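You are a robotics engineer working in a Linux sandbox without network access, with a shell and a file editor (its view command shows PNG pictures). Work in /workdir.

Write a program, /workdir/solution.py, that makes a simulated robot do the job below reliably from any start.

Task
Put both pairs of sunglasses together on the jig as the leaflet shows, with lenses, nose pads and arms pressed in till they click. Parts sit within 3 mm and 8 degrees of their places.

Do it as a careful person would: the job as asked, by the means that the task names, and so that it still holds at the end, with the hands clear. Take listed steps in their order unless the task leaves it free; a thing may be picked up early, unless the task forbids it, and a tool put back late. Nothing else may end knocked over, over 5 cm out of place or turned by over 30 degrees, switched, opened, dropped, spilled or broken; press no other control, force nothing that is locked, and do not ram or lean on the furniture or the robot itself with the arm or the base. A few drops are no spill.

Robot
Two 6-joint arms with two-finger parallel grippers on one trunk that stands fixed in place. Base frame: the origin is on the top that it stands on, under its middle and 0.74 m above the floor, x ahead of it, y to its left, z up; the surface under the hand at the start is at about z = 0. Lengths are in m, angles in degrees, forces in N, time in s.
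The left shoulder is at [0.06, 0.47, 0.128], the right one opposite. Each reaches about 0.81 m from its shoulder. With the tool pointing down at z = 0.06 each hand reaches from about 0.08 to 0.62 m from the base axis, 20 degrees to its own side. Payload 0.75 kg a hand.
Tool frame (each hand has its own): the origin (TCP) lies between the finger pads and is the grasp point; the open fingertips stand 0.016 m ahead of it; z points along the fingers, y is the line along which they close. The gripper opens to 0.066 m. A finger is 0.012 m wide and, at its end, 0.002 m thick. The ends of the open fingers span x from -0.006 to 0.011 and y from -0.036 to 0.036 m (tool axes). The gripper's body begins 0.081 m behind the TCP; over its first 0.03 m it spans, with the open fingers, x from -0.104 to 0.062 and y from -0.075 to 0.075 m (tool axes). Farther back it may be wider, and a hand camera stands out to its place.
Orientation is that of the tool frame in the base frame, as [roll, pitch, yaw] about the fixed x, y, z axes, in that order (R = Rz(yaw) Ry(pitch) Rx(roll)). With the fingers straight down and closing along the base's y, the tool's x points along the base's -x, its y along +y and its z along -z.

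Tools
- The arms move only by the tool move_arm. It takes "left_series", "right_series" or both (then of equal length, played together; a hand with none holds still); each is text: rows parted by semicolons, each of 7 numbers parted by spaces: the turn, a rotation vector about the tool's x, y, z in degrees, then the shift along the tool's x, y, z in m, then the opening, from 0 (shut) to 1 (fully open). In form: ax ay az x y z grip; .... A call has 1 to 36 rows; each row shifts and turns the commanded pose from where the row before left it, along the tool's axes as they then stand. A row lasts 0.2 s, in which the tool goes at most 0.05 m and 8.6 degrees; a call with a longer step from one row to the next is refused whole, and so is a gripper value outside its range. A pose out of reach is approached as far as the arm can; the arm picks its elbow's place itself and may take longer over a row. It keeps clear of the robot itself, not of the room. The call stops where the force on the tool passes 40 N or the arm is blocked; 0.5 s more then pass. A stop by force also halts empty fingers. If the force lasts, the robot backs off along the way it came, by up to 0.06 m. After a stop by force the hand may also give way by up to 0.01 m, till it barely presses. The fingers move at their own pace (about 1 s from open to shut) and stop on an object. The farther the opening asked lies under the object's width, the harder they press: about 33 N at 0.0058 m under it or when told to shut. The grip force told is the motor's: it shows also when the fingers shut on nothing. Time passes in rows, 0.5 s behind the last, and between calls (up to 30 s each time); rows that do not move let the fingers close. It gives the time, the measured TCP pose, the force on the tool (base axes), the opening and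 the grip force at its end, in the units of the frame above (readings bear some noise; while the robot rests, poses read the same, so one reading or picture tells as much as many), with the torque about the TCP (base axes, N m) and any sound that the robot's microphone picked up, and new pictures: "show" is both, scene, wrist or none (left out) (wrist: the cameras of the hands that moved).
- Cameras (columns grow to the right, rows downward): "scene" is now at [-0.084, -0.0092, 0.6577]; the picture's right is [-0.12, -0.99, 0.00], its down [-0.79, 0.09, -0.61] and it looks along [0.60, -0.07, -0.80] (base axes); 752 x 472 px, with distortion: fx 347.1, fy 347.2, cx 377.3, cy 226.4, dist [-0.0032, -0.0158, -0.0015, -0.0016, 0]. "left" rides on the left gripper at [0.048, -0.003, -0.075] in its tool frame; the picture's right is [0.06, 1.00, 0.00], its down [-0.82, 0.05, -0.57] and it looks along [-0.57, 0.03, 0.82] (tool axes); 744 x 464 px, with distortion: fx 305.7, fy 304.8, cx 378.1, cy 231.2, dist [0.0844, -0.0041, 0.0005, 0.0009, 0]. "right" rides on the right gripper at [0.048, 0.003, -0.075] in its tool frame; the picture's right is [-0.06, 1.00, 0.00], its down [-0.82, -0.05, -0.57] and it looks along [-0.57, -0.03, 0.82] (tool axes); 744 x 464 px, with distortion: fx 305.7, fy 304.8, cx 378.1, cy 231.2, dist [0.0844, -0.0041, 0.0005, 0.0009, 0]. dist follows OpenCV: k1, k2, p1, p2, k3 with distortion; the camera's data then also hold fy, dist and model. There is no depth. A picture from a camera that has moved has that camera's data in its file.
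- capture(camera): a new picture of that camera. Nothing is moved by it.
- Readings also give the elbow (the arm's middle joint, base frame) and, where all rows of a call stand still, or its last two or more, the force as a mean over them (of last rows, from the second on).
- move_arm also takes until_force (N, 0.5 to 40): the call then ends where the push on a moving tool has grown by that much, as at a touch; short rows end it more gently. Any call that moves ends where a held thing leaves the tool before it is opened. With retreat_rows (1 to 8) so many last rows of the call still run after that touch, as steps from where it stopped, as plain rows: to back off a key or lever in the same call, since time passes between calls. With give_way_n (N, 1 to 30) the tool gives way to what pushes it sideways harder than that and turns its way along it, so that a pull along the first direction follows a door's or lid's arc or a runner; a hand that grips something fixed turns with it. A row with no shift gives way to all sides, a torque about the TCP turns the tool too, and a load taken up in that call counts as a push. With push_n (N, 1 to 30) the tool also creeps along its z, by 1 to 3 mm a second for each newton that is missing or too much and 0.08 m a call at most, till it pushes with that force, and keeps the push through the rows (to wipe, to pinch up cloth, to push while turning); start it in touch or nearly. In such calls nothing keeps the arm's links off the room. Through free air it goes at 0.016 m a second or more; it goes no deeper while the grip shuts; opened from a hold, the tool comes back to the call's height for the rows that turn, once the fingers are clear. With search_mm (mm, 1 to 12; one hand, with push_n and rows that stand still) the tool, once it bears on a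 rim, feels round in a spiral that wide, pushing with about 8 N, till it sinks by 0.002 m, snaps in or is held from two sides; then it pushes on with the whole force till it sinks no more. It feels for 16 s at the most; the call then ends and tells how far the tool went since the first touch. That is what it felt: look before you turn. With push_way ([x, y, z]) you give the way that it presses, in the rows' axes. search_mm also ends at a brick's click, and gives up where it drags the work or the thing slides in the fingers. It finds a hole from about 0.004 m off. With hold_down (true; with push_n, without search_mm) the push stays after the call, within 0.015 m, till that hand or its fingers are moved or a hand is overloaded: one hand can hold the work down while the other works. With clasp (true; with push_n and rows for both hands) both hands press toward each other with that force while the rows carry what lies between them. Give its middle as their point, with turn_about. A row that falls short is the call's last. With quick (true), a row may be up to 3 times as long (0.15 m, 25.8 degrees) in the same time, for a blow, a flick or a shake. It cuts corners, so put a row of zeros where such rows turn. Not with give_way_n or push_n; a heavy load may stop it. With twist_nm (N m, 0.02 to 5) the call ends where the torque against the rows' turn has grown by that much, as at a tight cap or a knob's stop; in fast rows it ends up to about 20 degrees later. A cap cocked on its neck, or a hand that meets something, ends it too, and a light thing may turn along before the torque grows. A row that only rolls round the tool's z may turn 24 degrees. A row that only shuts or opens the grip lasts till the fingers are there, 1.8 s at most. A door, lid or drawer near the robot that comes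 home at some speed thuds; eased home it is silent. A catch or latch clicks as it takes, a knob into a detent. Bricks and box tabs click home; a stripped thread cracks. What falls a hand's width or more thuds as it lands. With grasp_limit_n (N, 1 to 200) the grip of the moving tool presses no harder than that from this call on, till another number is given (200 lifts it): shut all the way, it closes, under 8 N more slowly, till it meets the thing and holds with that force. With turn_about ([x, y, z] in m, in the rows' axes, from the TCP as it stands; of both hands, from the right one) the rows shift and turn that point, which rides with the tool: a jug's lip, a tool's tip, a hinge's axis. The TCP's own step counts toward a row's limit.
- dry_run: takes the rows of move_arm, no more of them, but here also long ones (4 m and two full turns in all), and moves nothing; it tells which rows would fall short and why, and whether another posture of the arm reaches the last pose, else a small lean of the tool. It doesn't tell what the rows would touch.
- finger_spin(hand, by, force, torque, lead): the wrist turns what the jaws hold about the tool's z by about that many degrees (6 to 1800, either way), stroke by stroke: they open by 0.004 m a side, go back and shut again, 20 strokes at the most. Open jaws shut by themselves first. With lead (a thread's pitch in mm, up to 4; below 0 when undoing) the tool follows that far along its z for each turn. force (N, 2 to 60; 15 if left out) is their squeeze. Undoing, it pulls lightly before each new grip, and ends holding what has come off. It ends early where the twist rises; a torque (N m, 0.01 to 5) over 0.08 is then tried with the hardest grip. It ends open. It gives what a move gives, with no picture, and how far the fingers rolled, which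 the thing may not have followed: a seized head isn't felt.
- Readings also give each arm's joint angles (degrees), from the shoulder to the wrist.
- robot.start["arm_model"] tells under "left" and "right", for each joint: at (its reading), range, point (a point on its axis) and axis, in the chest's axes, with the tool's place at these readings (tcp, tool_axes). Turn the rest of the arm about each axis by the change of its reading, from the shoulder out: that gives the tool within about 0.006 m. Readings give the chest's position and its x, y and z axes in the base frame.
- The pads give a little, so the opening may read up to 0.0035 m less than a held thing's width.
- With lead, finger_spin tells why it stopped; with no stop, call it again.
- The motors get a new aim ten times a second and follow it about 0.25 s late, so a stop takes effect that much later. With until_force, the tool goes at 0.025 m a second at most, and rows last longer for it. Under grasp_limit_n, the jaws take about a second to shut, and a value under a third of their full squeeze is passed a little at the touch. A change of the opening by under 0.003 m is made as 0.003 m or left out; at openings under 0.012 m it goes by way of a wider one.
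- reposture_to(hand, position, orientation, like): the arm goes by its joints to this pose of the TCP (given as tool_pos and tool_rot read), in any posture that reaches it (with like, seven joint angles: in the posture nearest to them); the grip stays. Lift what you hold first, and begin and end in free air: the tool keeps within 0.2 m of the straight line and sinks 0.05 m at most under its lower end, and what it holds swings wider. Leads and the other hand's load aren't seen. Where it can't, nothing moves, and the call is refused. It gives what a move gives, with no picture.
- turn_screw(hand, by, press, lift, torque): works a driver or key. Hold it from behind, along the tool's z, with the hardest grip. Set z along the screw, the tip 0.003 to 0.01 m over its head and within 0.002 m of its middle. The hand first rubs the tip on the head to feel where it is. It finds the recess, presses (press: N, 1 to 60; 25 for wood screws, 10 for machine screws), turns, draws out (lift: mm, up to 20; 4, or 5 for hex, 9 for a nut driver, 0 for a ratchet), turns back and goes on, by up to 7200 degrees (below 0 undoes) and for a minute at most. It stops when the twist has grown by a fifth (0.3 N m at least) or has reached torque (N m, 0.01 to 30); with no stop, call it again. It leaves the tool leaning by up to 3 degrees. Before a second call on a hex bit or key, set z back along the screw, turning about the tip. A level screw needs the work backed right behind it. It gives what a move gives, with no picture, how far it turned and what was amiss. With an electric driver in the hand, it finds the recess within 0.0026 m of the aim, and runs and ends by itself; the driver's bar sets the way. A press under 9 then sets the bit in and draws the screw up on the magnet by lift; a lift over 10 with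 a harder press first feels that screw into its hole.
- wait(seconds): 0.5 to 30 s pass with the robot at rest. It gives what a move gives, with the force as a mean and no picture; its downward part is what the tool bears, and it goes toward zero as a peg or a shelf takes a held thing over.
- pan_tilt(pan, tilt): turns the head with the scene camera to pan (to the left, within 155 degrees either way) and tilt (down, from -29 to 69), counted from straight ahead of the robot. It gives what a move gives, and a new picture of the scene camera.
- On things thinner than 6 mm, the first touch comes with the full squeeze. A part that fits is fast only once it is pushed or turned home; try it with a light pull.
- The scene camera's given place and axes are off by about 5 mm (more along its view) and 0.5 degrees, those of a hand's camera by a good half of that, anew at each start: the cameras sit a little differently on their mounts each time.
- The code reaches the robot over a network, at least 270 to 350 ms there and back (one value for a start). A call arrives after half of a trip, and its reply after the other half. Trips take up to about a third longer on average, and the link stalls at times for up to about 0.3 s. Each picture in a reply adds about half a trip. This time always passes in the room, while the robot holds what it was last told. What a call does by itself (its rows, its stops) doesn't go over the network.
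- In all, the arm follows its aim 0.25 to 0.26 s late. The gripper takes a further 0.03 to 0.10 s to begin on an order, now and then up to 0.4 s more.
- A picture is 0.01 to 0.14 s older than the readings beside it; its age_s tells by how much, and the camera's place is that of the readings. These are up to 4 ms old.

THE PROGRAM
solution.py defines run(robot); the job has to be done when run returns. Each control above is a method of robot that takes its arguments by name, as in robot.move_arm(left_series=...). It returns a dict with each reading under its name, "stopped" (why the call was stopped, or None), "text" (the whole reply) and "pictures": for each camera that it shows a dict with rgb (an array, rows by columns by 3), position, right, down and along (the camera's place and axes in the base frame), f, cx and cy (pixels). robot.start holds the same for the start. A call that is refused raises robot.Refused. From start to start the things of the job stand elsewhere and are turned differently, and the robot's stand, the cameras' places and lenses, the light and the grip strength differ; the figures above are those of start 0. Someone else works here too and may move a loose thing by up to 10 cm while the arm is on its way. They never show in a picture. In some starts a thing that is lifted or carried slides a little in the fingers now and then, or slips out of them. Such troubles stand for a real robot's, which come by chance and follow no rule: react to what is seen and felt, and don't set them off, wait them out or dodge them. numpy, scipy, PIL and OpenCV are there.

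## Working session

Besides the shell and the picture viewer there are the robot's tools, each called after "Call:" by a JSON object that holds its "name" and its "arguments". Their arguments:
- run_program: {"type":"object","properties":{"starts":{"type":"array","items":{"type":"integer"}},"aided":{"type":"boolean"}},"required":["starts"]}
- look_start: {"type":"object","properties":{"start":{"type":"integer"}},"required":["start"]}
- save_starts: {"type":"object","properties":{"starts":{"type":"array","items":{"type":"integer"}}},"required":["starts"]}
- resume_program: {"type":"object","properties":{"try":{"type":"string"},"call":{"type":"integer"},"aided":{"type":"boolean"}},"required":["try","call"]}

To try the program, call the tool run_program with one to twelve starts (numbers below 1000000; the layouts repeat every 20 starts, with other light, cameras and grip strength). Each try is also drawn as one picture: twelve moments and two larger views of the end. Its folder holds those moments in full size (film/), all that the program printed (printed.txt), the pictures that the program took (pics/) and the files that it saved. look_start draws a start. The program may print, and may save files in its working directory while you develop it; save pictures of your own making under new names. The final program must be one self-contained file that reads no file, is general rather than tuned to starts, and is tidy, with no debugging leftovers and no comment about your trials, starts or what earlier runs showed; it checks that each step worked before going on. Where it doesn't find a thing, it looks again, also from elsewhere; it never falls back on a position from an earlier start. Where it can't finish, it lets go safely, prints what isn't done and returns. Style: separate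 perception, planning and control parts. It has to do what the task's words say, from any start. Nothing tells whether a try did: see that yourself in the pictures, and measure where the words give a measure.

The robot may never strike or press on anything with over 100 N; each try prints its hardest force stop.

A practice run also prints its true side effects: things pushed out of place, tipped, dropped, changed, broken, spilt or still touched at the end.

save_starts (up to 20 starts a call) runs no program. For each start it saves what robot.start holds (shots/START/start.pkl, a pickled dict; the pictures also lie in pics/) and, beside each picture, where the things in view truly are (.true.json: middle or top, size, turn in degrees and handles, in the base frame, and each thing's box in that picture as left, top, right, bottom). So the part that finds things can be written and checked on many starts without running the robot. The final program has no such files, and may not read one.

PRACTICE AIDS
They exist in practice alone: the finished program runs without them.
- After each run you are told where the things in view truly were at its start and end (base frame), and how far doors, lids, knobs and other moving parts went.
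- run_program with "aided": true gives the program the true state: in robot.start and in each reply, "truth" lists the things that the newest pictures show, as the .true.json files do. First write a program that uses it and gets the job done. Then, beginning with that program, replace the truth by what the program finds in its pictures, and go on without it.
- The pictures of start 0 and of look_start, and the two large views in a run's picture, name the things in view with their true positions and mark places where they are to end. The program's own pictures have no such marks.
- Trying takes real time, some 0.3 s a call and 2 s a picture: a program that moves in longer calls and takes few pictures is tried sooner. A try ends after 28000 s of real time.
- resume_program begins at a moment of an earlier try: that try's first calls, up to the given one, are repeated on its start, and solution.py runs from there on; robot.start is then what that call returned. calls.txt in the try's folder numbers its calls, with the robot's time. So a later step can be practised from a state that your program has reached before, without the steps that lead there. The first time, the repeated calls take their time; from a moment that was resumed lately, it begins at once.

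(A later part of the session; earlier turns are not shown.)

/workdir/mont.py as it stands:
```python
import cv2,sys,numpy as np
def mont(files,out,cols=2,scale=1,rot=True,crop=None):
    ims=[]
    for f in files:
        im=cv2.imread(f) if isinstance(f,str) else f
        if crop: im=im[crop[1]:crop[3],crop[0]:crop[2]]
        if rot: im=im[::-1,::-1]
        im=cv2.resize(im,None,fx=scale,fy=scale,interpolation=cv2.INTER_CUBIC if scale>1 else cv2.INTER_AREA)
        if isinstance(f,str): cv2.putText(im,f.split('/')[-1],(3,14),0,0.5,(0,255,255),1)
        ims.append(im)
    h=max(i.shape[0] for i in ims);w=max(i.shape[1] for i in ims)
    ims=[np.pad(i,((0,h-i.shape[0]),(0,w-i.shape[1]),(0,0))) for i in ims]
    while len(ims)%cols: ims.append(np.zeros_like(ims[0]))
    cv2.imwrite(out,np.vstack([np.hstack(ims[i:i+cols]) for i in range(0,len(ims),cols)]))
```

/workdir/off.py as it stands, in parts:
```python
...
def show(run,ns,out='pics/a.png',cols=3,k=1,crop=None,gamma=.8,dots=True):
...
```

Call:
{"name": "run_program", "arguments": {"starts": [102,103,104,106,108,109,111,112,114,115], "aided": true}}

```text
start 102: the program ran to its end; ended at 4081 s after 1674 calls; force stops 0; side effects: tortoise arm1 is still touched; coral arm0 is still touched; picture: runs/037_start102/film.png
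truly, at the start (base frame, m): tortoiseshell sunglasses front middle [0.277, 0.3, 0.026], turned -93.0 degrees; coral sunglasses front middle [0.244, -0.307, 0.026], turned -97.0 degrees; green lens middle [0.343, 0.346, 0.023], turned -93.0 degrees; green lens middle [0.337, 0.246, 0.023], turned -93.0 degrees; orange nose pad middle [0.339, 0.296, 0.025], turned -93.0 degrees; tortoiseshell sunglasses arm middle [0.386, 0.328, 0.08], turned -93.0 degrees; tortoiseshell sunglasses arm middle [0.382, 0.258, 0.08], turned -93.0 degrees; blue lens middle [0.313, -0.266, 0.023], turned -97.0 degrees; blue lens middle [0.3, -0.365, 0.023], turned -97.0 degrees; white nose pad middle [0.306, -0.315, 0.025], turned -97.0 degrees; coral sunglasses arm middle [0.355, -0.286, 0.08], turned -97.0 degrees; coral sunglasses arm middle [0.346, -0.356, 0.08], turned -97.0 degrees; sunglasses jig middle [0.35, 0.0, 0.018], turned -90.0 degrees; tortoiseshell parts board middle [0.332, 0.297, 0.022], turned -93.0 degrees; leaflet middle [0.559, 0.036, 0.133], turned -90.0 degrees; succulent middle [0.65, 0.5, 0.053], turned -75.0 degrees
truly, at the end (base frame, m): tortoiseshell sunglasses front middle [0.42, 0.082, 0.018], turned -112.0 degrees; coral sunglasses front middle [0.42, -0.096, 0.018], turned -70.0 degrees; green lens middle [0.432, 0.113, 0.013], turned 55.0 degrees; green lens middle [0.408, 0.051, 0.02], turned 80.0 degrees; orange nose pad middle [0.427, 0.08, 0.021], turned -112.0 degrees; tortoiseshell sunglasses arm middle [0.382, 0.332, 0.079], turned -93.0 degrees; tortoiseshell sunglasses arm middle [0.265, 0.442, 0.253], turned -91.0 degrees; blue lens middle [0.408, -0.064, 0.02], turned 98.0 degrees; blue lens middle [0.431, -0.127, 0.013], turned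 121.0 degrees; white nose pad middle [0.426, -0.094, 0.021], turned -70.0 degrees; coral sunglasses arm middle [0.265, -0.441, 0.244], turned -93.0 degrees; coral sunglasses arm middle [0.341, -0.359, 0.079], turned -98.0 degrees; coral parts board middle [0.295, -0.317, 0.022], turned -98.0 degrees; tortoiseshell parts board middle [0.328, 0.3, 0.022], turned -93.0 degrees; succulent middle [0.65, 0.5, 0.053], turned -75.0 degrees
Not done: the arm could not be fitted
Not done: the arm could not be fitted
m m m m h o m m m m h o

start 103: the program ran to its end; ended at 1801 s after 828 calls; force stops 0; side effects: none; picture: runs/037_start103/film.png
truly, at the start (base frame, m): tortoiseshell sunglasses front middle [0.264, 0.32, 0.026], turned -66.0 degrees; coral sunglasses front middle [0.194, -0.351, 0.026], turned -60.0 degrees; green lens middle [0.301, 0.392, 0.023], turned -66.0 degrees; green lens middle [0.342, 0.301, 0.023], turned -66.0 degrees; orange nose pad middle [0.321, 0.346, 0.025], turned -66.0 degrees; tortoiseshell sunglasses arm middle [0.347, 0.396, 0.08], turned -66.0 degrees; tortoiseshell sunglasses arm middle [0.376, 0.332, 0.08], turned -66.0 degrees; blue lens middle [0.224, -0.276, 0.023], turned -60.0 degrees; blue lens middle [0.274, -0.363, 0.023], turned -60.0 degrees; white nose pad middle [0.248, -0.32, 0.025], turned -60.0 degrees; coral sunglasses arm middle [0.27, -0.267, 0.08], turned -60.0 degrees; coral sunglasses arm middle [0.304, -0.328, 0.08], turned -60.0 degrees; sunglasses jig middle [0.35, 0.0, 0.018], turned -90.0 degrees; tortoiseshell parts board middle [0.314, 0.343, 0.022], turned -66.0 degrees; leaflet middle [0.571, -0.027, 0.133], turned -98.0 degrees; coral parts board middle [0.242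, -0.324, 0.022], turned -60.0 degrees
truly, at the end (base frame, m): tortoiseshell sunglasses front middle [0.35, 0.086, 0.036], turned -91.0 degrees; coral sunglasses front middle [0.35, -0.084, 0.036], turned -89.0 degrees; green lens middle [0.35, 0.119, 0.034], turned 75.0 degrees; green lens middle [0.35, 0.052, 0.034], turned 102.0 degrees; orange nose pad middle [0.355, 0.086, 0.041], turned -91.0 degrees; tortoiseshell sunglasses arm middle [0.275, 0.162, 0.016], turned 8.0 degrees; tortoiseshell sunglasses arm middle [0.351, 0.02, 0.103], turned -91.0 degrees; blue lens middle [0.349, -0.051, 0.034], turned 78.0 degrees; blue lens middle [0.351, -0.118, 0.034], turned 134.0 degrees; white nose pad middle [0.355, -0.084, 0.041], turned -88.0 degrees; coral sunglasses arm middle [0.35, -0.019, 0.103], turned -88.0 degrees; coral sunglasses arm middle [0.311, -0.18, 0.031], turned -50.0 degrees; tortoiseshell parts board middle [0.309, 0.344, 0.022], turned -64.0 degrees; coral parts board middle [0.236, -0.329, 0.022], turned -60.0 degrees; succulent middle [0.65, 0.5, 0.053], turned -75.0 degrees
m m m m m l m m m m m l

start 104: the program ran to its end; ended at 1025 s after 543 calls; force stops 0; side effects: tortoise arm1 is still touched; picture: runs/037_start104/film.png
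truly, at the start (base frame, m): tortoiseshell sunglasses front middle [0.104, 0.225, 0.026], turned -89.0 degrees; coral sunglasses front middle [0.258, -0.427, 0.026], turned -86.0 degrees; green lens middle [0.166, 0.276, 0.023], turned -89.0 degrees; green lens middle [0.168, 0.176, 0.023], turned -89.0 degrees; orange nose pad middle [0.166, 0.226, 0.025], turned -89.0 degrees; tortoiseshell sunglasses arm middle [0.211, 0.261, 0.08], turned -89.0 degrees; tortoiseshell sunglasses arm middle [0.211, 0.191, 0.08], turned -89.0 degrees; blue lens middle [0.317, -0.373, 0.023], turned -86.0 degrees; blue lens middle [0.324, -0.472, 0.023], turned -86.0 degrees; white nose pad middle [0.32, -0.423, 0.025], turned -86.0 degrees; coral sunglasses arm middle [0.362, -0.384, 0.08], turned -86.0 degrees; coral sunglasses arm middle [0.367, -0.454, 0.08], turned -86.0 degrees; leaflet middle [0.469, -0.03, 0.133], turned -78.0 degrees; sunglasses jig middle [0.2, -0.1, 0.018], turned -90.0 degrees; tortoiseshell parts board middle [0.159, 0.225, 0.022], turned -89.0 degrees; coral parts board middle [0.313, -0.423, 0.022], turned -86.0 degrees
truly, at the end (base frame, m): tortoiseshell sunglasses front middle [0.2, -0.014, 0.036], turned -90.0 degrees; coral sunglasses front middle [0.2, -0.186, 0.036], turned -90.0 degrees; green lens middle [0.2, 0.02, 0.034], turned 76.0 degrees; green lens middle [0.2, -0.047, 0.034], turned 103.0 degrees; orange nose pad middle [0.205, -0.014, 0.041], turned -91.0 degrees; tortoiseshell sunglasses arm middle [0.209, 0.265, 0.079], turned -89.0 degrees; tortoiseshell sunglasses arm middle [0.264, 0.437, 0.249], turned -88.0 degrees; blue lens middle [0.2, -0.152, 0.034], turned 77.0 degrees; blue lens middle [0.2, -0.219, 0.034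], turned 101.0 degrees; white nose pad middle [0.206, -0.186, 0.041], turned -89.0 degrees; coral sunglasses arm middle [0.201, -0.12, 0.103], turned -89.0 degrees; coral sunglasses arm middle [0.202, -0.252, 0.103], turned -88.0 degrees; coral parts board middle [0.308, -0.421, 0.022], turned -85.0 degrees; succulent middle [0.5, 0.4, 0.053], turned -75.0 degrees; tortoiseshell parts board middle [0.159, 0.229, 0.022], turned -89.0 degrees; camera middle [0.51, -0.57, 0.044], turned -75.0 degrees
Not done: the arm could not be fitted
m m m m h o m m m m m m

start 106: the program ran to its end; ended at 2430 s after 1087 calls; force stops 0; side effects: coral arm1 is still touched; picture: runs/037_start106/film.png
truly, at the start (base frame, m): tortoiseshell sunglasses front middle [0.31, 0.257, 0.026], turned -98.0 degrees; coral sunglasses front middle [0.321, -0.46, 0.026], turned -66.0 degrees; green lens middle [0.38, 0.297, 0.023], turned -98.0 degrees; green lens middle [0.365, 0.198, 0.023], turned -98.0 degrees; orange nose pad middle [0.372, 0.248, 0.025], turned -98.0 degrees; tortoiseshell sunglasses arm middle [0.421, 0.276, 0.08], turned -98.0 degrees; tortoiseshell sunglasses arm middle [0.411, 0.207, 0.08], turned -98.0 degrees; blue lens middle [0.358, -0.388, 0.023], turned -66.0 degrees; blue lens middle [0.399, -0.48, 0.023], turned -66.0 degrees; white nose pad middle [0.378, -0.434, 0.025], turned -66.0 degrees; coral sunglasses arm middle [0.405, -0.384, 0.08], turned -66.0 degrees; coral sunglasses arm middle [0.433, -0.448, 0.08], turned -66.0 degrees; tortoiseshell parts board middle [0.365, 0.249, 0.022], turned -98.0 degrees; sunglasses jig middle [0.35, -0.1, 0.018], turned -90.0 degrees; leaflet middle [0.635, 0.02, 0.133], turned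 -84.0 degrees; succulent middle [0.65, 0.4, 0.053], turned -75.0 degrees
truly, at the end (base frame, m): tortoiseshell sunglasses front middle [0.433, 0.009, 0.006], turned -89.0 degrees; coral sunglasses front middle [0.358, -0.152, 0.036], turned -88.0 degrees; green lens middle [0.432, 0.042, 0.004], turned -132.0 degrees; green lens middle [0.434, -0.025, 0.004], turned 102.0 degrees; orange nose pad middle [0.438, 0.009, 0.011], turned -89.0 degrees; tortoiseshell sunglasses arm middle [0.286, 0.092, 0.003], turned 117.0 degrees; tortoiseshell sunglasses arm middle [0.275, -0.063, 0.017], turned 147.0 degrees; blue lens middle [0.357, -0.118, 0.034], turned 79.0 degrees; blue lens middle [0.359, -0.185, 0.034], turned 105.0 degrees; white nose pad middle [0.363, -0.152, 0.041], turned -88.0 degrees; coral sunglasses arm middle [0.357, -0.086, 0.103], turned -88.0 degrees; coral sunglasses arm middle [0.263, -0.441, 0.255], turned -90.0 degrees; tortoiseshell parts board middle [0.357, 0.253, 0.022], turned -98.0 degrees; coral parts board middle [0.254, -0.166, 0.041], turned -88.0 degrees; succulent middle [0.65, 0.4, 0.053], turned -75.0 degrees
Not done: the arm could not be fitted
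m m m m l l m m m m m h

start 108: the program ran to its end; ended at 1208 s after 587 calls; force stops 0; side effects: none; picture: runs/037_start108/film.png
truly, at the start (base frame, m): tortoiseshell sunglasses front middle [0.34, 0.211, 0.026], turned -52.0 degrees; coral sunglasses front middle [0.208, -0.409, 0.026], turned -97.0 degrees; green lens middle [0.359, 0.289, 0.023], turned -52.0 degrees; green lens middle [0.421, 0.211, 0.023], turned -52.0 degrees; orange nose pad middle [0.389, 0.25, 0.025], turned -52.0 degrees; tortoiseshell sunglasses arm middle [0.403, 0.305, 0.08], turned -52.0 degrees; tortoiseshell sunglasses arm middle [0.446, 0.25, 0.08], turned -52.0 degrees; blue lens middle [0.277, -0.367, 0.023], turned -97.0 degrees; blue lens middle [0.264, -0.466, 0.023], turned -97.0 degrees; white nose pad middle [0.27, -0.417, 0.025], turned -97.0 degrees; coral sunglasses arm middle [0.319, -0.387, 0.08], turned -97.0 degrees; coral sunglasses arm middle [0.31, -0.457, 0.08], turned -97.0 degrees; sunglasses jig middle [0.35, -0.1, 0.018], turned -90.0 degrees; tortoiseshell parts board middle [0.384, 0.245, 0.022], turned -52.0 degrees; leaflet middle [0.543, -0.132, 0.133], turned -91.0 degrees; coral parts board middle [0.263, -0.416, 0.022], turned -97.0 degrees
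truly, at the end (base frame, m): tortoiseshell sunglasses front middle [0.351, -0.015, 0.036], turned -90.0 degrees; coral sunglasses front middle [0.351, -0.185, 0.036], turned -91.0 degrees; green lens middle [0.351, 0.019, 0.034], turned -119.0 degrees; green lens middle [0.351, -0.048, 0.034], turned 104.0 degrees; orange nose pad middle [0.356, -0.015, 0.041], turned -90.0 degrees; tortoiseshell sunglasses arm middle [0.352, 0.051, 0.103], turned -89.0 degrees; tortoiseshell sunglasses arm middle [0.353, -0.08, 0.103], turned -90.0 degrees; blue lens middle [0.351, -0.151, 0.034], turned 75.0 degrees; blue lens middle [0.35, -0.218, 0.034], turned 132.0 degrees; white nose pad middle [0.266, -0.432, 0.019], turned 121.0 degrees; coral sunglasses arm middle [0.353, -0.119, 0.103], turned -91.0 degrees; coral sunglasses arm middle [0.351, -0.251, 0.103], turned -89.0 degrees; coral parts board middle [0.259, -0.416, 0.022], turned -98.0 degrees; tortoiseshell parts board middle [0.378, 0.25, 0.022], turned -49.0 degrees; sunglasses jig middle [0.35, -0.1, 0.018], turned -90.0 degrees; leaflet middle [0.543, -0.132, 0.133], turned -91.0 degrees
m m m m m m m m m l m m

start 109: the program ran to its end; ended at 2987 s after 1313 calls; force stops 0; side effects: tortoise arm0 is still touched; picture: runs/037_start109/film.png
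truly, at the start (base frame, m): tortoiseshell sunglasses front middle [0.132, 0.188, 0.026], turned -88.0 degrees; coral sunglasses front middle [0.27, -0.431, 0.026], turned -70.0 degrees; green lens middle [0.194, 0.24, 0.023], turned -88.0 degrees; green lens middle [0.197, 0.14, 0.023], turned -88.0 degrees; orange nose pad middle [0.195, 0.19, 0.025], turned -88.0 degrees; tortoiseshell sunglasses arm middle [0.238, 0.227, 0.08], turned -88.0 degrees; tortoiseshell sunglasses arm middle [0.241, 0.157, 0.08], turned -88.0 degrees; blue lens middle [0.312, -0.362, 0.023], turned -70.0 degrees; blue lens middle [0.347, -0.456, 0.023], turned -70.0 degrees; white nose pad middle [0.329, -0.409, 0.025], turned -70.0 degrees; coral sunglasses arm middle [0.359, -0.361, 0.08], turned -70.0 degrees; coral sunglasses arm middle [0.383, -0.426, 0.08], turned -70.0 degrees; sunglasses jig middle [0.3, -0.1, 0.018], turned -90.0 degrees; tortoiseshell parts board middle [0.187, 0.19, 0.022], turned -88.0 degrees; leaflet middle [0.588, -0.098, 0.133], turned -96.0 degrees; coral parts board middle [0.322, -0.412, 0.022], turned -70.0 degrees
truly, at the end (base frame, m): tortoiseshell sunglasses front middle [0.299, -0.005, 0.038], turned -80.0 degrees; coral sunglasses front middle [0.303, -0.177, 0.036], turned -88.0 degrees; green lens middle [0.293, 0.028, 0.037], turned 70.0 degrees; green lens middle [0.305, -0.038, 0.037], turned 113.0 degrees; orange nose pad middle [0.304, -0.004, 0.043], turned -80.0 degrees; tortoiseshell sunglasses arm middle [0.266, 0.435, 0.259], turned -93.0 degrees; tortoiseshell sunglasses arm middle [0.234, -0.087, 0.014], turned -90.0 degrees; blue lens middle [0.302, -0.144, 0.034], turned 79.0 degrees; blue lens middle [0.304, -0.211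, 0.034], turned 104.0 degrees; white nose pad middle [0.308, -0.177, 0.041], turned -88.0 degrees; coral sunglasses arm middle [0.223, -0.282, 0.094], turned -168.0 degrees; coral sunglasses arm middle [0.155, -0.296, 0.085], turned -168.0 degrees; coral parts board middle [0.187, -0.237, 0.033], turned -168.0 degrees; tortoiseshell parts board middle [0.177, 0.163, 0.022], turned -91.0 degrees; succulent middle [0.6, 0.4, 0.053], turned -75.0 degrees; sunglasses jig middle [0.301, -0.093, 0.018], turned -89.0 degrees
Not done: the arm could not be fitted
Not done: the arm could not be fitted
m m m m l h m m m m l o

start 111: the program ran to its end; ended at 2880 s after 1277 calls; force stops 0; side effects: none; picture: runs/037_start111/film.png
truly, at the start (base frame, m): tortoiseshell sunglasses front middle [0.31, 0.445, 0.026], turned -122.0 degrees; coral sunglasses front middle [0.173, -0.23, 0.026], turned -79.0 degrees; green lens middle [0.39, 0.455, 0.023], turned -122.0 degrees; green lens middle [0.337, 0.37, 0.023], turned -122.0 degrees; orange nose pad middle [0.363, 0.413, 0.025], turned -122.0 degrees; tortoiseshell sunglasses arm middle [0.419, 0.419, 0.08], turned -122.0 degrees; tortoiseshell sunglasses arm middle [0.382, 0.359, 0.08], turned -122.0 degrees; blue lens middle [0.225, -0.169, 0.023], turned -79.0 degrees; blue lens middle [0.245, -0.267, 0.023], turned -79.0 degrees; white nose pad middle [0.235, -0.218, 0.025], turned -79.0 degrees; coral sunglasses arm middle [0.271, -0.175, 0.08], turned -79.0 degrees; coral sunglasses arm middle [0.285, -0.243, 0.08], turned -79.0 degrees; tortoiseshell parts board middle [0.357, 0.417, 0.022], turned -122.0 degrees; camera middle [0.66, -0.37, 0.044], turned -75.0 degrees; coral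 parts board middle [0.227, -0.219, 0.022], turned -79.0 degrees; succulent middle [0.65, 0.6, 0.053], turned -75.0 degrees
truly, at the end (base frame, m): tortoiseshell sunglasses front middle [0.281, 0.194, 0.016], turned -90.0 degrees; coral sunglasses front middle [0.262, 0.078, 0.018], turned 150.0 degrees; green lens middle [0.282, 0.228, 0.015], turned 78.0 degrees; green lens middle [0.282, 0.161, 0.015], turned 102.0 degrees; orange nose pad middle [0.284, 0.194, 0.023], turned -91.0 degrees; tortoiseshell sunglasses arm middle [0.266, 0.228, 0.019], turned 154.0 degrees; tortoiseshell sunglasses arm middle [0.37, 0.076, 0.021], turned 165.0 degrees; blue lens middle [0.29, 0.061, 0.026], turned -17.0 degrees; blue lens middle [0.228, -0.317, 0.023], turned -83.0 degrees; coral sunglasses arm middle [0.274, 0.097, 0.019], turned -104.0 degrees; coral sunglasses arm middle [0.271, -0.105, 0.003], turned 74.0 degrees; tortoiseshell parts board middle [0.349, 0.418, 0.022], turned -123.0 degrees; coral parts board middle [0.214, -0.267, 0.022], turned -83.0 degrees; sunglasses jig middle [0.35, 0.1, 0.018], turned -90.0 degrees
m m m m l l m m l m l l

start 112: the program ran to its end; ended at 1361 s after 650 calls; force stops 0; side effects: none; picture: runs/037_start112/film.png
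truly, at the start (base frame, m): tortoiseshell sunglasses front middle [0.199, 0.218, 0.026], turned -67.0 degrees; coral sunglasses front middle [0.23, -0.449, 0.026], turned -65.0 degrees; green lens middle [0.238, 0.289, 0.023], turned -67.0 degrees; green lens middle [0.277, 0.197, 0.023], turned -67.0 degrees; orange nose pad middle [0.257, 0.242, 0.025], turned -67.0 degrees; tortoiseshell sunglasses arm middle [0.284, 0.292, 0.08], turned -67.0 degrees; tortoiseshell sunglasses arm middle [0.312, 0.228, 0.08], turned -67.0 degrees; blue lens middle [0.265, -0.376, 0.023], turned -65.0 degrees; blue lens middle [0.308, -0.467, 0.023], turned -65.0 degrees; white nose pad middle [0.286, -0.422, 0.025], turned -65.0 degrees; coral sunglasses arm middle [0.312, -0.371, 0.08], turned -65.0 degrees; coral sunglasses arm middle [0.342, -0.435, 0.08], turned -65.0 degrees; sunglasses jig middle [0.25, -0.1, 0.018], turned -90.0 degrees; tortoiseshell parts board middle [0.25, 0.24, 0.022], turned -67.0 degrees; leaflet middle [0.548, -0.035, 0.133], turned -88.0 degrees; succulent middle [0.55, 0.4, 0.053], turned -75.0 degrees
truly, at the end (base frame, m): tortoiseshell sunglasses front middle [0.25, -0.015, 0.036], turned -90.0 degrees; coral sunglasses front middle [0.25, -0.186, 0.036], turned -90.0 degrees; green lens middle [0.25, 0.018, 0.034], turned 89.0 degrees; green lens middle [0.25, -0.049, 0.034], turned 104.0 degrees; orange nose pad middle [0.255, -0.015, 0.041], turned -90.0 degrees; tortoiseshell sunglasses arm middle [0.17, 0.05, 0.014], turned -86.0 degrees; tortoiseshell sunglasses arm middle [0.252, -0.081, 0.103], turned -90.0 degrees; blue lens middle [0.25, -0.153, 0.034], turned 77.0 degrees; blue lens middle [0.25, -0.22, 0.034], turned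 133.0 degrees; white nose pad middle [0.255, -0.186, 0.041], turned -90.0 degrees; coral sunglasses arm middle [0.251, -0.12, 0.103], turned -90.0 degrees; coral sunglasses arm middle [0.251, -0.252, 0.103], turned -87.0 degrees; coral parts board middle [0.277, -0.421, 0.022], turned -65.0 degrees; tortoiseshell parts board middle [0.25, 0.245, 0.022], turned -65.0 degrees; succulent middle [0.55, 0.4, 0.053], turned -75.0 degrees; camera middle [0.56, -0.57, 0.044], turned -75.0 degrees
m m m m m l m m m m m m

start 114: the program ran to its end; ended at 2067 s after 960 calls; force stops 0; side effects: coral arm0 is still touched; picture: runs/037_start114/film.png
truly, at the start (base frame, m): tortoiseshell sunglasses front middle [0.22, 0.2, 0.026], turned -87.0 degrees; coral sunglasses front middle [0.205, -0.429, 0.026], turned -98.0 degrees; green lens middle [0.28, 0.254, 0.023], turned -87.0 degrees; green lens middle [0.286, 0.154, 0.023], turned -87.0 degrees; orange nose pad middle [0.282, 0.204, 0.025], turned -87.0 degrees; tortoiseshell sunglasses arm middle [0.325, 0.241, 0.08], turned -87.0 degrees; tortoiseshell sunglasses arm middle [0.329, 0.171, 0.08], turned -87.0 degrees; blue lens middle [0.275, -0.388, 0.023], turned -98.0 degrees; blue lens middle [0.26, -0.487, 0.023], turned -98.0 degrees; white nose pad middle [0.267, -0.438, 0.025], turned -98.0 degrees; coral sunglasses arm middle [0.316, -0.41, 0.08], turned -98.0 degrees; coral sunglasses arm middle [0.306, -0.479, 0.08], turned -98.0 degrees; tortoiseshell parts board middle [0.275, 0.203, 0.022], turned -87.0 degrees; sunglasses jig middle [0.35, -0.1, 0.018], turned -90.0 degrees; leaflet middle [0.569, -0.207, 0.133], turned -92.0 degrees; coral parts board middle [0.259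, -0.437, 0.022], turned -98.0 degrees
truly, at the end (base frame, m): tortoiseshell sunglasses front middle [0.336, -0.014, 0.037], turned -104.0 degrees; coral sunglasses front middle [0.348, -0.184, 0.036], turned -89.0 degrees; green lens middle [0.344, 0.018, 0.037], turned 157.0 degrees; green lens middle [0.328, -0.047, 0.036], turned 88.0 degrees; orange nose pad middle [0.34, -0.015, 0.043], turned -104.0 degrees; tortoiseshell sunglasses arm middle [0.346, 0.05, 0.106], turned -103.0 degrees; tortoiseshell sunglasses arm middle [0.315, -0.077, 0.104], turned -105.0 degrees; blue lens middle [0.348, -0.15, 0.034], turned 77.0 degrees; blue lens middle [0.349, -0.217, 0.034], turned 133.0 degrees; white nose pad middle [0.354, -0.184, 0.041], turned -89.0 degrees; coral sunglasses arm middle [0.271, -0.44, 0.255], turned -89.0 degrees; coral sunglasses arm middle [0.305, -0.481, 0.079], turned -98.0 degrees; coral parts board middle [0.259, -0.438, 0.022], turned -98.0 degrees; tortoiseshell parts board middle [0.271, 0.205, 0.022], turned -86.0 degrees; leaflet middle [0.569, -0.207, 0.133], turned -92.0 degrees; sunglasses jig middle [0.349, -0.099, 0.018], turned -90.0 degrees
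Not done: the arm could not be fitted
m m m m m m m m m m h o

start 115: the program ran to its end; ended at 1249 s after 628 calls; force stops 0; side effects: none; picture: runs/037_start115/film.png
truly, at the start (base frame, m): tortoiseshell sunglasses front middle [0.145, 0.253, 0.026], turned -80.0 degrees; coral sunglasses front middle [0.202, -0.369, 0.026], turned -78.0 degrees; green lens middle [0.198, 0.314, 0.023], turned -80.0 degrees; green lens middle [0.216, 0.215, 0.023], turned -80.0 degrees; orange nose pad middle [0.206, 0.264, 0.025], turned -80.0 degrees; tortoiseshell sunglasses arm middle [0.244, 0.307, 0.08], turned -80.0 degrees; tortoiseshell sunglasses arm middle [0.256, 0.238, 0.08], turned -80.0 degrees; blue lens middle [0.252, -0.306, 0.023], turned -78.0 degrees; blue lens middle [0.274, -0.404, 0.023], turned -78.0 degrees; white nose pad middle [0.262, -0.355, 0.025], turned -78.0 degrees; coral sunglasses arm middle [0.299, -0.311, 0.08], turned -78.0 degrees; coral sunglasses arm middle [0.314, -0.38, 0.08], turned -78.0 degrees; sunglasses jig middle [0.3, -0.05, 0.018], turned -90.0 degrees; tortoiseshell parts board middle [0.199, 0.263, 0.022], turned -80.0 degrees; leaflet middle [0.588, 0.009, 0.133], turned -91.0 degrees; coral parts board middle [0.255, -0.357, 0.022], turned -78.0 degrees
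truly, at the end (base frame, m): tortoiseshell sunglasses front middle [0.3, 0.036, 0.036], turned -90.0 degrees; coral sunglasses front middle [0.3, -0.136, 0.036], turned -90.0 degrees; green lens middle [0.3, 0.069, 0.034], turned 79.0 degrees; green lens middle [0.3, 0.002, 0.034], turned 103.0 degrees; orange nose pad middle [0.305, 0.036, 0.041], turned -91.0 degrees; tortoiseshell sunglasses arm middle [0.302, 0.102, 0.103], turned -91.0 degrees; tortoiseshell sunglasses arm middle [0.301, -0.029, 0.103], turned -92.0 degrees; blue lens middle [0.301, -0.102, 0.034], turned 76.0 degrees; blue lens middle [0.3, -0.169, 0.034], turned 132.0 degrees; white nose pad middle [0.306, -0.136, 0.041], turned -90.0 degrees; coral sunglasses arm middle [0.302, -0.07, 0.103], turned -90.0 degrees; coral sunglasses arm middle [0.221, -0.164, 0.018], turned 40.0 degrees; coral parts board middle [0.248, -0.358, 0.022], turned -77.0 degrees; tortoiseshell parts board middle [0.196, 0.268, 0.022], turned -78.0 degrees; succulent middle [0.6, 0.45, 0.053], turned -75.0 degrees; camera middle [0.61, -0.52, 0.044], turned -75.0 degrees
m m m m m m m m m m m l
```

```bash
cd /workdir && cat > rep.py <<'E'
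import sys,glob,re
# brief report of runs
W=int(sys.argv[2]) if len(sys.argv)>2 else 260
for d in sorted(glob.glob(f'runs/{sys.argv[1]}*')):
    T=open(d+'/dev.txt').read().split('\n');out=[];cur=None
    for l in T:
        if l.startswith('=='): w=l.split();cur=[w[1][0]+'-'+w[2]+'@'+w[-1].split('.')[0]];out.append(cur)
        elif cur is None: continue
        elif l.startswith('   off ') and 'seen' not in l: cur.append('o('+','.join('%.1f'%float(x) for x in re.findall(r'-?[\d.]+',l[7:]))+')')
        elif l.startswith('   push'): last=l.split()[1]
        elif l.startswith('!!'): cur.append('snap' if l.endswith("None ['heard: snap']") else '!'+l[3:90])
        elif l.startswith('   ->') and 'held' not in l: cur.append(l.split()[1])
        elif 'SLID' in l: 
            v=[float(x) for x in re.findall(r'-?[\d.]+(?:e-?\d+)?',l[l.index('['):])];cur.append('S(%.1f,%.0f)'%(sum(x*x for x in v[:3])**.5,sum(x*x for x in v[3:])**.5))
        elif l[:1].isalpha(): cur.append("<"+l.split(': ')[-1][:40]+">")
        elif 'round' in l: cur.append('R')
    print(d)
    for c in out:
        t=" ".join(c)
        if not re.fullmatch(r'\S+ (S\S+ )*(o\S+ )?(laid )?(snap )?mounted',t): print("  ",t[:W])
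E
python rep.py 037
```

```text
runs/037_start102
   t-arm@447 o(0.5,0.8,5.9) o(1.8,-0.1,7.4) o(3.2,-1.0,7.5) o(3.8,-0.8,8.2) o(2.6,-2.4,10.5) S(3.6,3) S(7.1,5) o(7.5,-3.4,13.4) S(5.4,6) S(4.0,2) S(3.6,2) o(3.6,3.2,2.8) <the jig is not where it was> R o(2.9,-0.5,8.2) o(2.3,-1.4,7.9) o(3.1,-0.8,7.9) o(3.5,0.1,8.4
   c-front@9 laid loose laid mounted
   c-nose@2668 o(1.1,0.5,5.5) o(1.0,0.6,7.7) o(3.2,3.7,7.7) o(1.5,1.4,7.7) o(-0.2,1.1,7.8) o(3.1,1.9,6.8) <the jig is not where it was> R o(0.0,-0.2,4.3) o(-0.3,-0.5,4.2) o(-0.5,-1.1,4.6) o(1.5,-0.5,4.1) o(-1.2,0.5,1.4) snap mounted
   c-arm@3156 o(1.4,1.8,9.3) S(3.1,3) S(5.5,4) o(-0.7,0.8,9.8) S(4.6,4) S(7.9,6) S(4.4,4) o(0.1,3.0,12.2) <the jig is not where it was> R S(11.7,14) <the jig is not where it was> R S(11.1,22) <the jig is not where it was> R <the jig is not where it was> R <the ji
runs/037_start103
   t-arm@492 S(5.1,3) S(0.4,2) o(1.3,-0.8,6.1) S(4.4,0) o(0.5,0.7,3.9) o(-0.1,-0.3,5.2) o(0.7,-0.1,6.1) S(8.4,9) S(7.3,12) o(-0.1,-0.4,2.2) o(0.5,0.6,2.0) laid <the arm is not at its place>
   c-arm@1490 o(-0.9,-1.9,1.4) o(-2.7,-3.5,1.5) o(0.8,-0.7,1.2) laid <the arm is not at its place>
runs/037_start104
   t-arm@371 !405.6 None ["left hand out of reach, approached as far as the arm can: row 15 (row 15:  <a pose is out of reach> !410.3 None ["left hand out of reach, approached as far as the arm can: row 1 (row 1: th <a pose is out of reach> !415.0 None ["left han
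runs/037_start106
   t-arm@483 o(0.3,-0.2,8.9) <the jig is not where it was> R S(2.6,0) <the jig is not where it was> R <the jig is not where it was> R o(0.1,1.4,0.9) o(-0.0,0.2,0.0) o(-0.8,4.2,-2.5) laid <the arm is not at its place>
   t-arm@1112 o(-0.6,2.0,-0.0) o(-1.7,0.6,1.5) o(-0.9,0.8,0.8) laid <the arm is not at its place>
   c-nose@1649 o(-0.4,1.6,4.0) o(0.6,0.4,0.9) snap mounted
   c-arm@1765 <the jig is not where it was> R S(4.5,5) <the jig is not where it was> R <the jig is not where it was> R S(2.7,2) <the jig is not where it was> R <the jig is not where it was> R o(-1.6,-0.4,1.4) snap mounted
   c-arm@2059 <the jig is not where it was> R S(4.6,2) <the jig is not where it was> R S(5.9,6) <the jig is not where it was> R S(4.6,4) <the jig is not where it was> R <the jig is not where it was> R <the jig is not where it was> R <the jig is not where it was> 
runs/037_start108
   c-nose@1002 <the nose pad is not where it was>
runs/037_start109
   t-arm@435 o(-0.2,0.9,5.0) S(5.1,5) o(-0.5,1.1,-0.4) <the jig is not where it was> R S(9.9,9) o(-1.3,-0.6,8.1) S(3.1,3) o(-1.9,0.9,2.8) o(-0.7,1.6,2.4) S(20.1,25) o(-0.1,2.5,-0.4) laid <the arm is not at its place> !1343.4 None ['left hand out of reach, approac
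   t-arm@1351 <the jig is not where it was> R <the jig is not where it was> R <the jig is not where it was> R <the jig is not where it was> R <the jig is not where it was> R <the jig is not where it was> R <the jig is not where it was> R <the jig is not where it 
   c-lens@1995 <the jig is not where it was> R <the jig is not where it was> R <the jig is not where it was> R <the jig is not where it was> R <the jig is not where it was> R <the jig is not where it was> R <the jig is not where it was> R <the jig is not where it
   c-arm@2485 !2492.3 None ["right hand out of reach, approached as far as the arm can: row 2 (row 2:  <a pose is out of reach> !2503.1 None ["right hand out of reach, approached as far as the arm can: row 2 (row 2:  <a pose is out of reach> !2543.9 None ["right 
   c-arm@2569 <the board is not where it was> R <the jig is not where it was> R <the board is not where it was> R <the board is not where it was> R <the board is not where it was> R <the board is not where it was> R <the board is not where it was> R <the board is
runs/037_start111
   t-arm@369 o(1.3,-0.4,5.7) o(0.2,-0.1,5.7) S(5.1,2) o(1.2,-0.1,4.9) S(2.7,0) o(0.0,0.6,0.3) <the jig is not where it was> R o(-0.1,-0.3,7.9) o(0.2,-0.5,7.9) o(0.5,-0.8,7.9) o(1.1,-0.7,7.8) o(-0.8,-0.4,8.2) o(1.5,-0.7,8.0) o(-1.4,-2.2,4.0) S(8.2,10) <the jig is 
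   t-arm@1502 o(-0.8,0.7,2.0) o(-1.4,0.9,1.2) o(-0.4,0.8,2.2) laid <the arm is not at its place>
   c-lens@1974 <the lens is not where it was>
   c-arm@2085 o(-1.4,-0.2,2.2) o(-0.6,-0.3,2.6) <the jig is not where it was> R S(0.4,1) o(-0.9,-1.6,0.4) o(-0.9,-1.2,1.4) o(-0.7,0.2,2.1) laid <the arm is not at its place>
   c-arm@2661 o(-0.0,-0.5,0.2) o(0.0,-0.5,2.2) o(-0.8,-0.8,2.3) laid <the arm is not at its place>
runs/037_start112
   t-arm@514 o(0.3,1.5,1.2) o(-0.1,2.0,1.6) o(-0.0,0.4,0.5) laid <the jig is not where it was> R <the arm is not at its place>
runs/037_start114
   t-lens@239 laid laid <the jig is not where it was> R laid laid snap mounted
   c-front@9 laid loose S(1.2,2) laid loose S(1.2,3) laid mounted
   c-lens@1241 S(0.1,2) <the jig is not where it was> R <the jig is not where it was> R <the jig is not where it was> R <the jig is not where it was> R <the jig is not where it was> R S(0.8,2) <the jig is not where it was> R <the jig is not where it was> R <the j
   c-arm@1710 <the jig is not where it was> R <the jig is not where it was> R <the jig is not where it was> R <the jig is not where it was> R <the jig is not where it was> R S(1.7,2) <the jig is not where it was> R <the jig is not where it was> R <the jig is not 
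runs/037_start115
   c-arm@959 o(-0.9,-0.1,3.6) o(-0.5,-1.4,3.1) o(-1.9,0.2,1.0) laid <the jig is not where it was> R <the arm is not at its place>
```

```bash
cd /workdir && sec(){ awk -v t="$2" '/^==/{p=($NF+0>=t && $NF+0<t+1)} p' runs/037_start$1/dev.txt; }; sec 112 514 | cut -c1-150 | tail -n +14 | head -90
```

```text
   52 held   0.97 103 [-0.02  0.23  0.03  0.31  0.23  0.11]
   52 jig    0.76 566 [ 1.6   3.17 -3.87  0.31 -0.78  0.78]
   52 front  0.72 456 [-0.4   0.21  0.37  0.06  0.16 -0.07]
   53 held   0.99 105 [-0.03  0.31  0.03  0.39  0.2   0.13]
   53 jig    0.75 339 [ 1.1  -1.08  3.6  -0.33  0.46  0.17]
   53 front  0.70 267 [-0.62  0.38  0.61  0.03  0.21 -0.1 ]
   settle 4 6s [0.38 0.51] 0.67 [-0.15  0.44  0.68] [-0.17 -0.02]
   54 held   0.98 104 [-0.05  0.4   0.03  0.52  0.25  0.16]
   54 jig    0.73 255 [ 0.57 -0.12  2.03  0.16  0.25  0.92]
   54 front  0.73 214 [-0.92  0.62  1.   -0.17  0.27  0.34]
   54 socket 0.31  15 [ 0.02  0.09  0.   -0.    0.    0.  ]
   miss [-2.35 -3.45] -2.26
   settle 6 17s [-0.21 -0.15] 0.89 [ 0.11 -0.21 -0.04] [-0.16  0.03]
   55 held   1.00 106 [-0.02  0.45  0.02  0.58  0.2   0.19]
   55 jig    0.77 247 [-1.8  -0.28  0.6  -0.14  0.14 -0.31]
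   55 front  0.36  92 [-0.85 -1.33  1.21 -0.13  0.32  0.11]
   55 socket 0.15   8 [-0.03 -0.   -0.01  0.   -0.   -0.  ]
   miss [-1.1  -0.35] 0.71
   settle 5 16s [-0.02  0.07] 0.31 [-0.2  -0.03  0.18] [-0.15 -0.15]
   56 held   0.98 104 [-0.04  0.44  0.01  0.58  0.18  0.2 ]
   56 jig    0.77 267 [-3.18  3.79  3.52 -0.31  0.76  0.04]
   56 front  0.37 106 [-1.02 -1.66  1.19 -0.11  0.32  0.38]
   56 socket 0.37  19 [ 0.26 -0.17  0.06  0.    0.   -0.  ]
   miss [-3.08  0.64] -2.74
   settle 2 8s [-0.19  0.06] 0.83 [ 0.31  0.18 -0.39] [-0.12 -0.18]
   57 held   1.00 106 [0.02 0.45 0.01 0.59 0.13 0.18]
   57 jig    0.78 271 [-0.43 -0.11 -0.13 -0.07  0.01 -0.12]
   57 front  0.39 109 [-1.05 -1.8   1.35 -0.14  0.29 -0.14]
   57 socket 0.31  16 [ 0.25  0.02  0.06  0.    0.   -0.  ]
   miss [-0.35  0.  ] 1.12
   sink [ 5.66  0.65 -2.14]
   off [0.32 1.49 1.16]
   push 4 [0.53 1.46 1.08] [-0.9   3.58  5.97]
   push 8 [0.64 1.41 1.  ] [-0.98  4.31 10.11]
   push 12 [0.83 1.17 1.02] [-1.75  5.31 14.57]
   push 16 [0.93 0.8  0.92] [-1.33  3.83 16.95]
   push 20 [1.14 0.7  0.94] [-1.64  3.11 19.88]
   push 24 [1.26 0.58 0.75] [-1.68  4.83 22.73]
   push 28 [1.37 0.4  0.65] [-1.78  5.44 25.26]
   push 32 [1.47 0.28 0.66] [-2.    6.87 27.81]
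   58 held   0.99 105 [-0.29  0.76  0.14  1.03  0.45  0.2 ]
   58 jig    0.77 262 [-0.27 -0.37  0.2  -0.21  0.3  -0.39]
   58 front  0.33  95 [-1.05 -1.27  1.29 -0.11  0.29  0.08]
   58 socket 0.32  14 [ 0.21  0.08  0.05 -0.    0.    0.  ]
   miss [-1.5  -2.04] -2.36
   settle 6 21s [0.12 0.1 ] 0.14 [-0.43 -0.11  0.19] [-0.13 -0.03]
   59 held   0.96 103 [-0.08  0.47  0.1   0.64  0.23  0.16]
   59 jig    0.75 269 [-0.32 -0.98  1.24  0.11  0.08  0.2 ]
   59 front  0.36 106 [-1.14 -1.76  1.26 -0.14  0.33  0.12]
   59 socket 0.28  13 [ 0.5   0.51  0.11 -0.    0.   -0.  ]
   miss [-0.74 -0.4 ] -1.51
   settle 2 6s [0.06 0.25] 0.98 [-0.12  0.5   0.25] [-0.23  0.13]
   60 held   0.95 102 [-0.07  0.47  0.11  0.63  0.25  0.16]
   60 jig    0.78 271 [-1.04 -0.35  0.4  -0.4   0.04 -0.44]
   60 front  0.41 118 [-1.27 -1.75  1.31 -0.13  0.26 -0.01]
   60 socket 0.33  17 [ 0.53  0.05  0.11 -0.    0.   -0.  ]
   miss [ 0.41 -0.05] 1.62
   sink [ 6.15  3.25 -1.74]
   off [-0.12  1.97  1.56]
   push 4 [-0.11  1.95  1.46] [-0.47  0.42  6.45]
   push 8 [0.11 1.9  1.38] [-1.4   3.58 10.36]
   push 12 [0.11 1.45 1.27] [-1.25  0.5  14.08]
   push 16 [0.23 1.27 1.17] [-0.7   1.08 17.37]
   push 20 [0.34 1.24 1.08] [-0.94  2.5  18.51]
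   push 24 [0.44 1.15 1.09] [-1.03  1.45 23.73]
   push 28 [0.66 1.15 1.  ] [-0.9   2.05 26.18]
   push 32 [0.78 1.05 0.91] [-1.17  4.44 27.88]
   61 held   0.96 102 [-0.21  0.54  0.21  0.74  0.3   0.15]
   61 jig    0.75 270 [ 0.73  0.99 -0.12  0.01  0.27  0.03]
   61 front  0.36 108 [-0.93 -1.66  1.16 -0.05  0.32  0.11]
   61 socket 0.22   9 [ 0.13 -0.07  0.03 -0.    0.    0.  ]
   miss [ 0.24 -3.02] -4.50
   settle 4 11s [-0.06  0.18] 0.43 [-0.48  0.42  0.2 ] [-0.32 -0.02]
   62 held   0.99 105 [-0.18  0.48  0.23  0.66  0.33  0.18]
   62 jig    0.60 211 [-8.66 11.42  8.4  -1.35  2.74 -0.23]
   62 front  0.32  99 [-1.52 -1.29  1.17 -0.15  0.25  0.13]
   62 socket 0.24  11 [ 0.32  0.33  0.1  -0.    0.   -0.  ]
   miss [-6.53  2.61] -5.19
   settle 5 16s [-0.31  0.01] 1.06 [-0.06 -0.13 -0.06] [-0.28 -0.1 ]
   63 held   0.99 105 [-0.09  0.46  0.21  0.62  0.21  0.17]
   63 jig    0.61 213 [-3.55 -0.    2.18 -0.37 -0.05 -0.73]
   63 front  0.41 125 [-1.37 -1.43  1.16 -0.17  0.22  0.12]
   63 socket 0.29  14 [ 0.49  0.19  0.12 -0.    0.    0.  ]
   miss [-1.37  0.22] -0.62
   settle 4 15s [0.26 0.19] 0.60 [ 0.09 -0.16 -0.03] [-0.31 -0.17]
   64 held   0.99 105 [-0.09  0.44  0.21  0.6   0.21  0.13]
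   64 jig    0.61 230 [-0.16  0.18  0.25 -0.15 -0.07 -0.19]
   64 front  0.39 130 [-1.36 -1.36  1.16 -0.12  0.22  0.12]
   64 socket 0.28  13 [ 0.52  0.06  0.12 -0.    0.   -0.  ]
   miss [0.59 0.42] 0.87
```

```bash
cd /workdir && python -c "
from off import *
show('037_start112',[53,54,55,57],cols=2,k=1)"
```

```text
(no output)
```

View /workdir/pics/a.png

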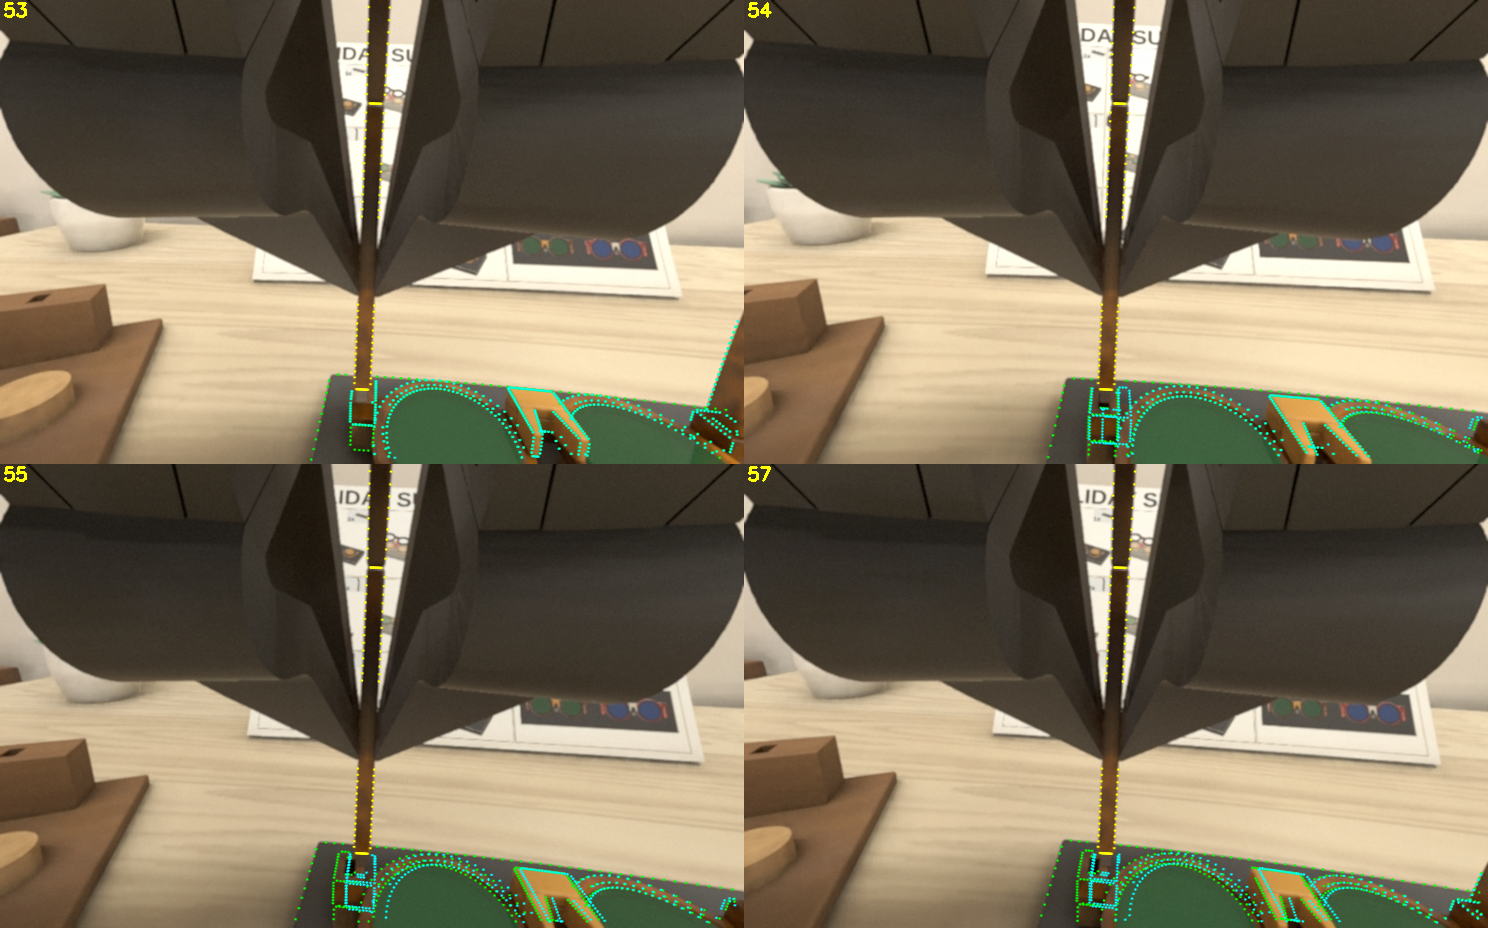

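```bash
cd /workdir && python -c "
from off import *
show('037_start112',[54,55,57],cols=1,k=3,crop=(290,360,744,464),gamma=.6)"
```

```text
(no output)
```

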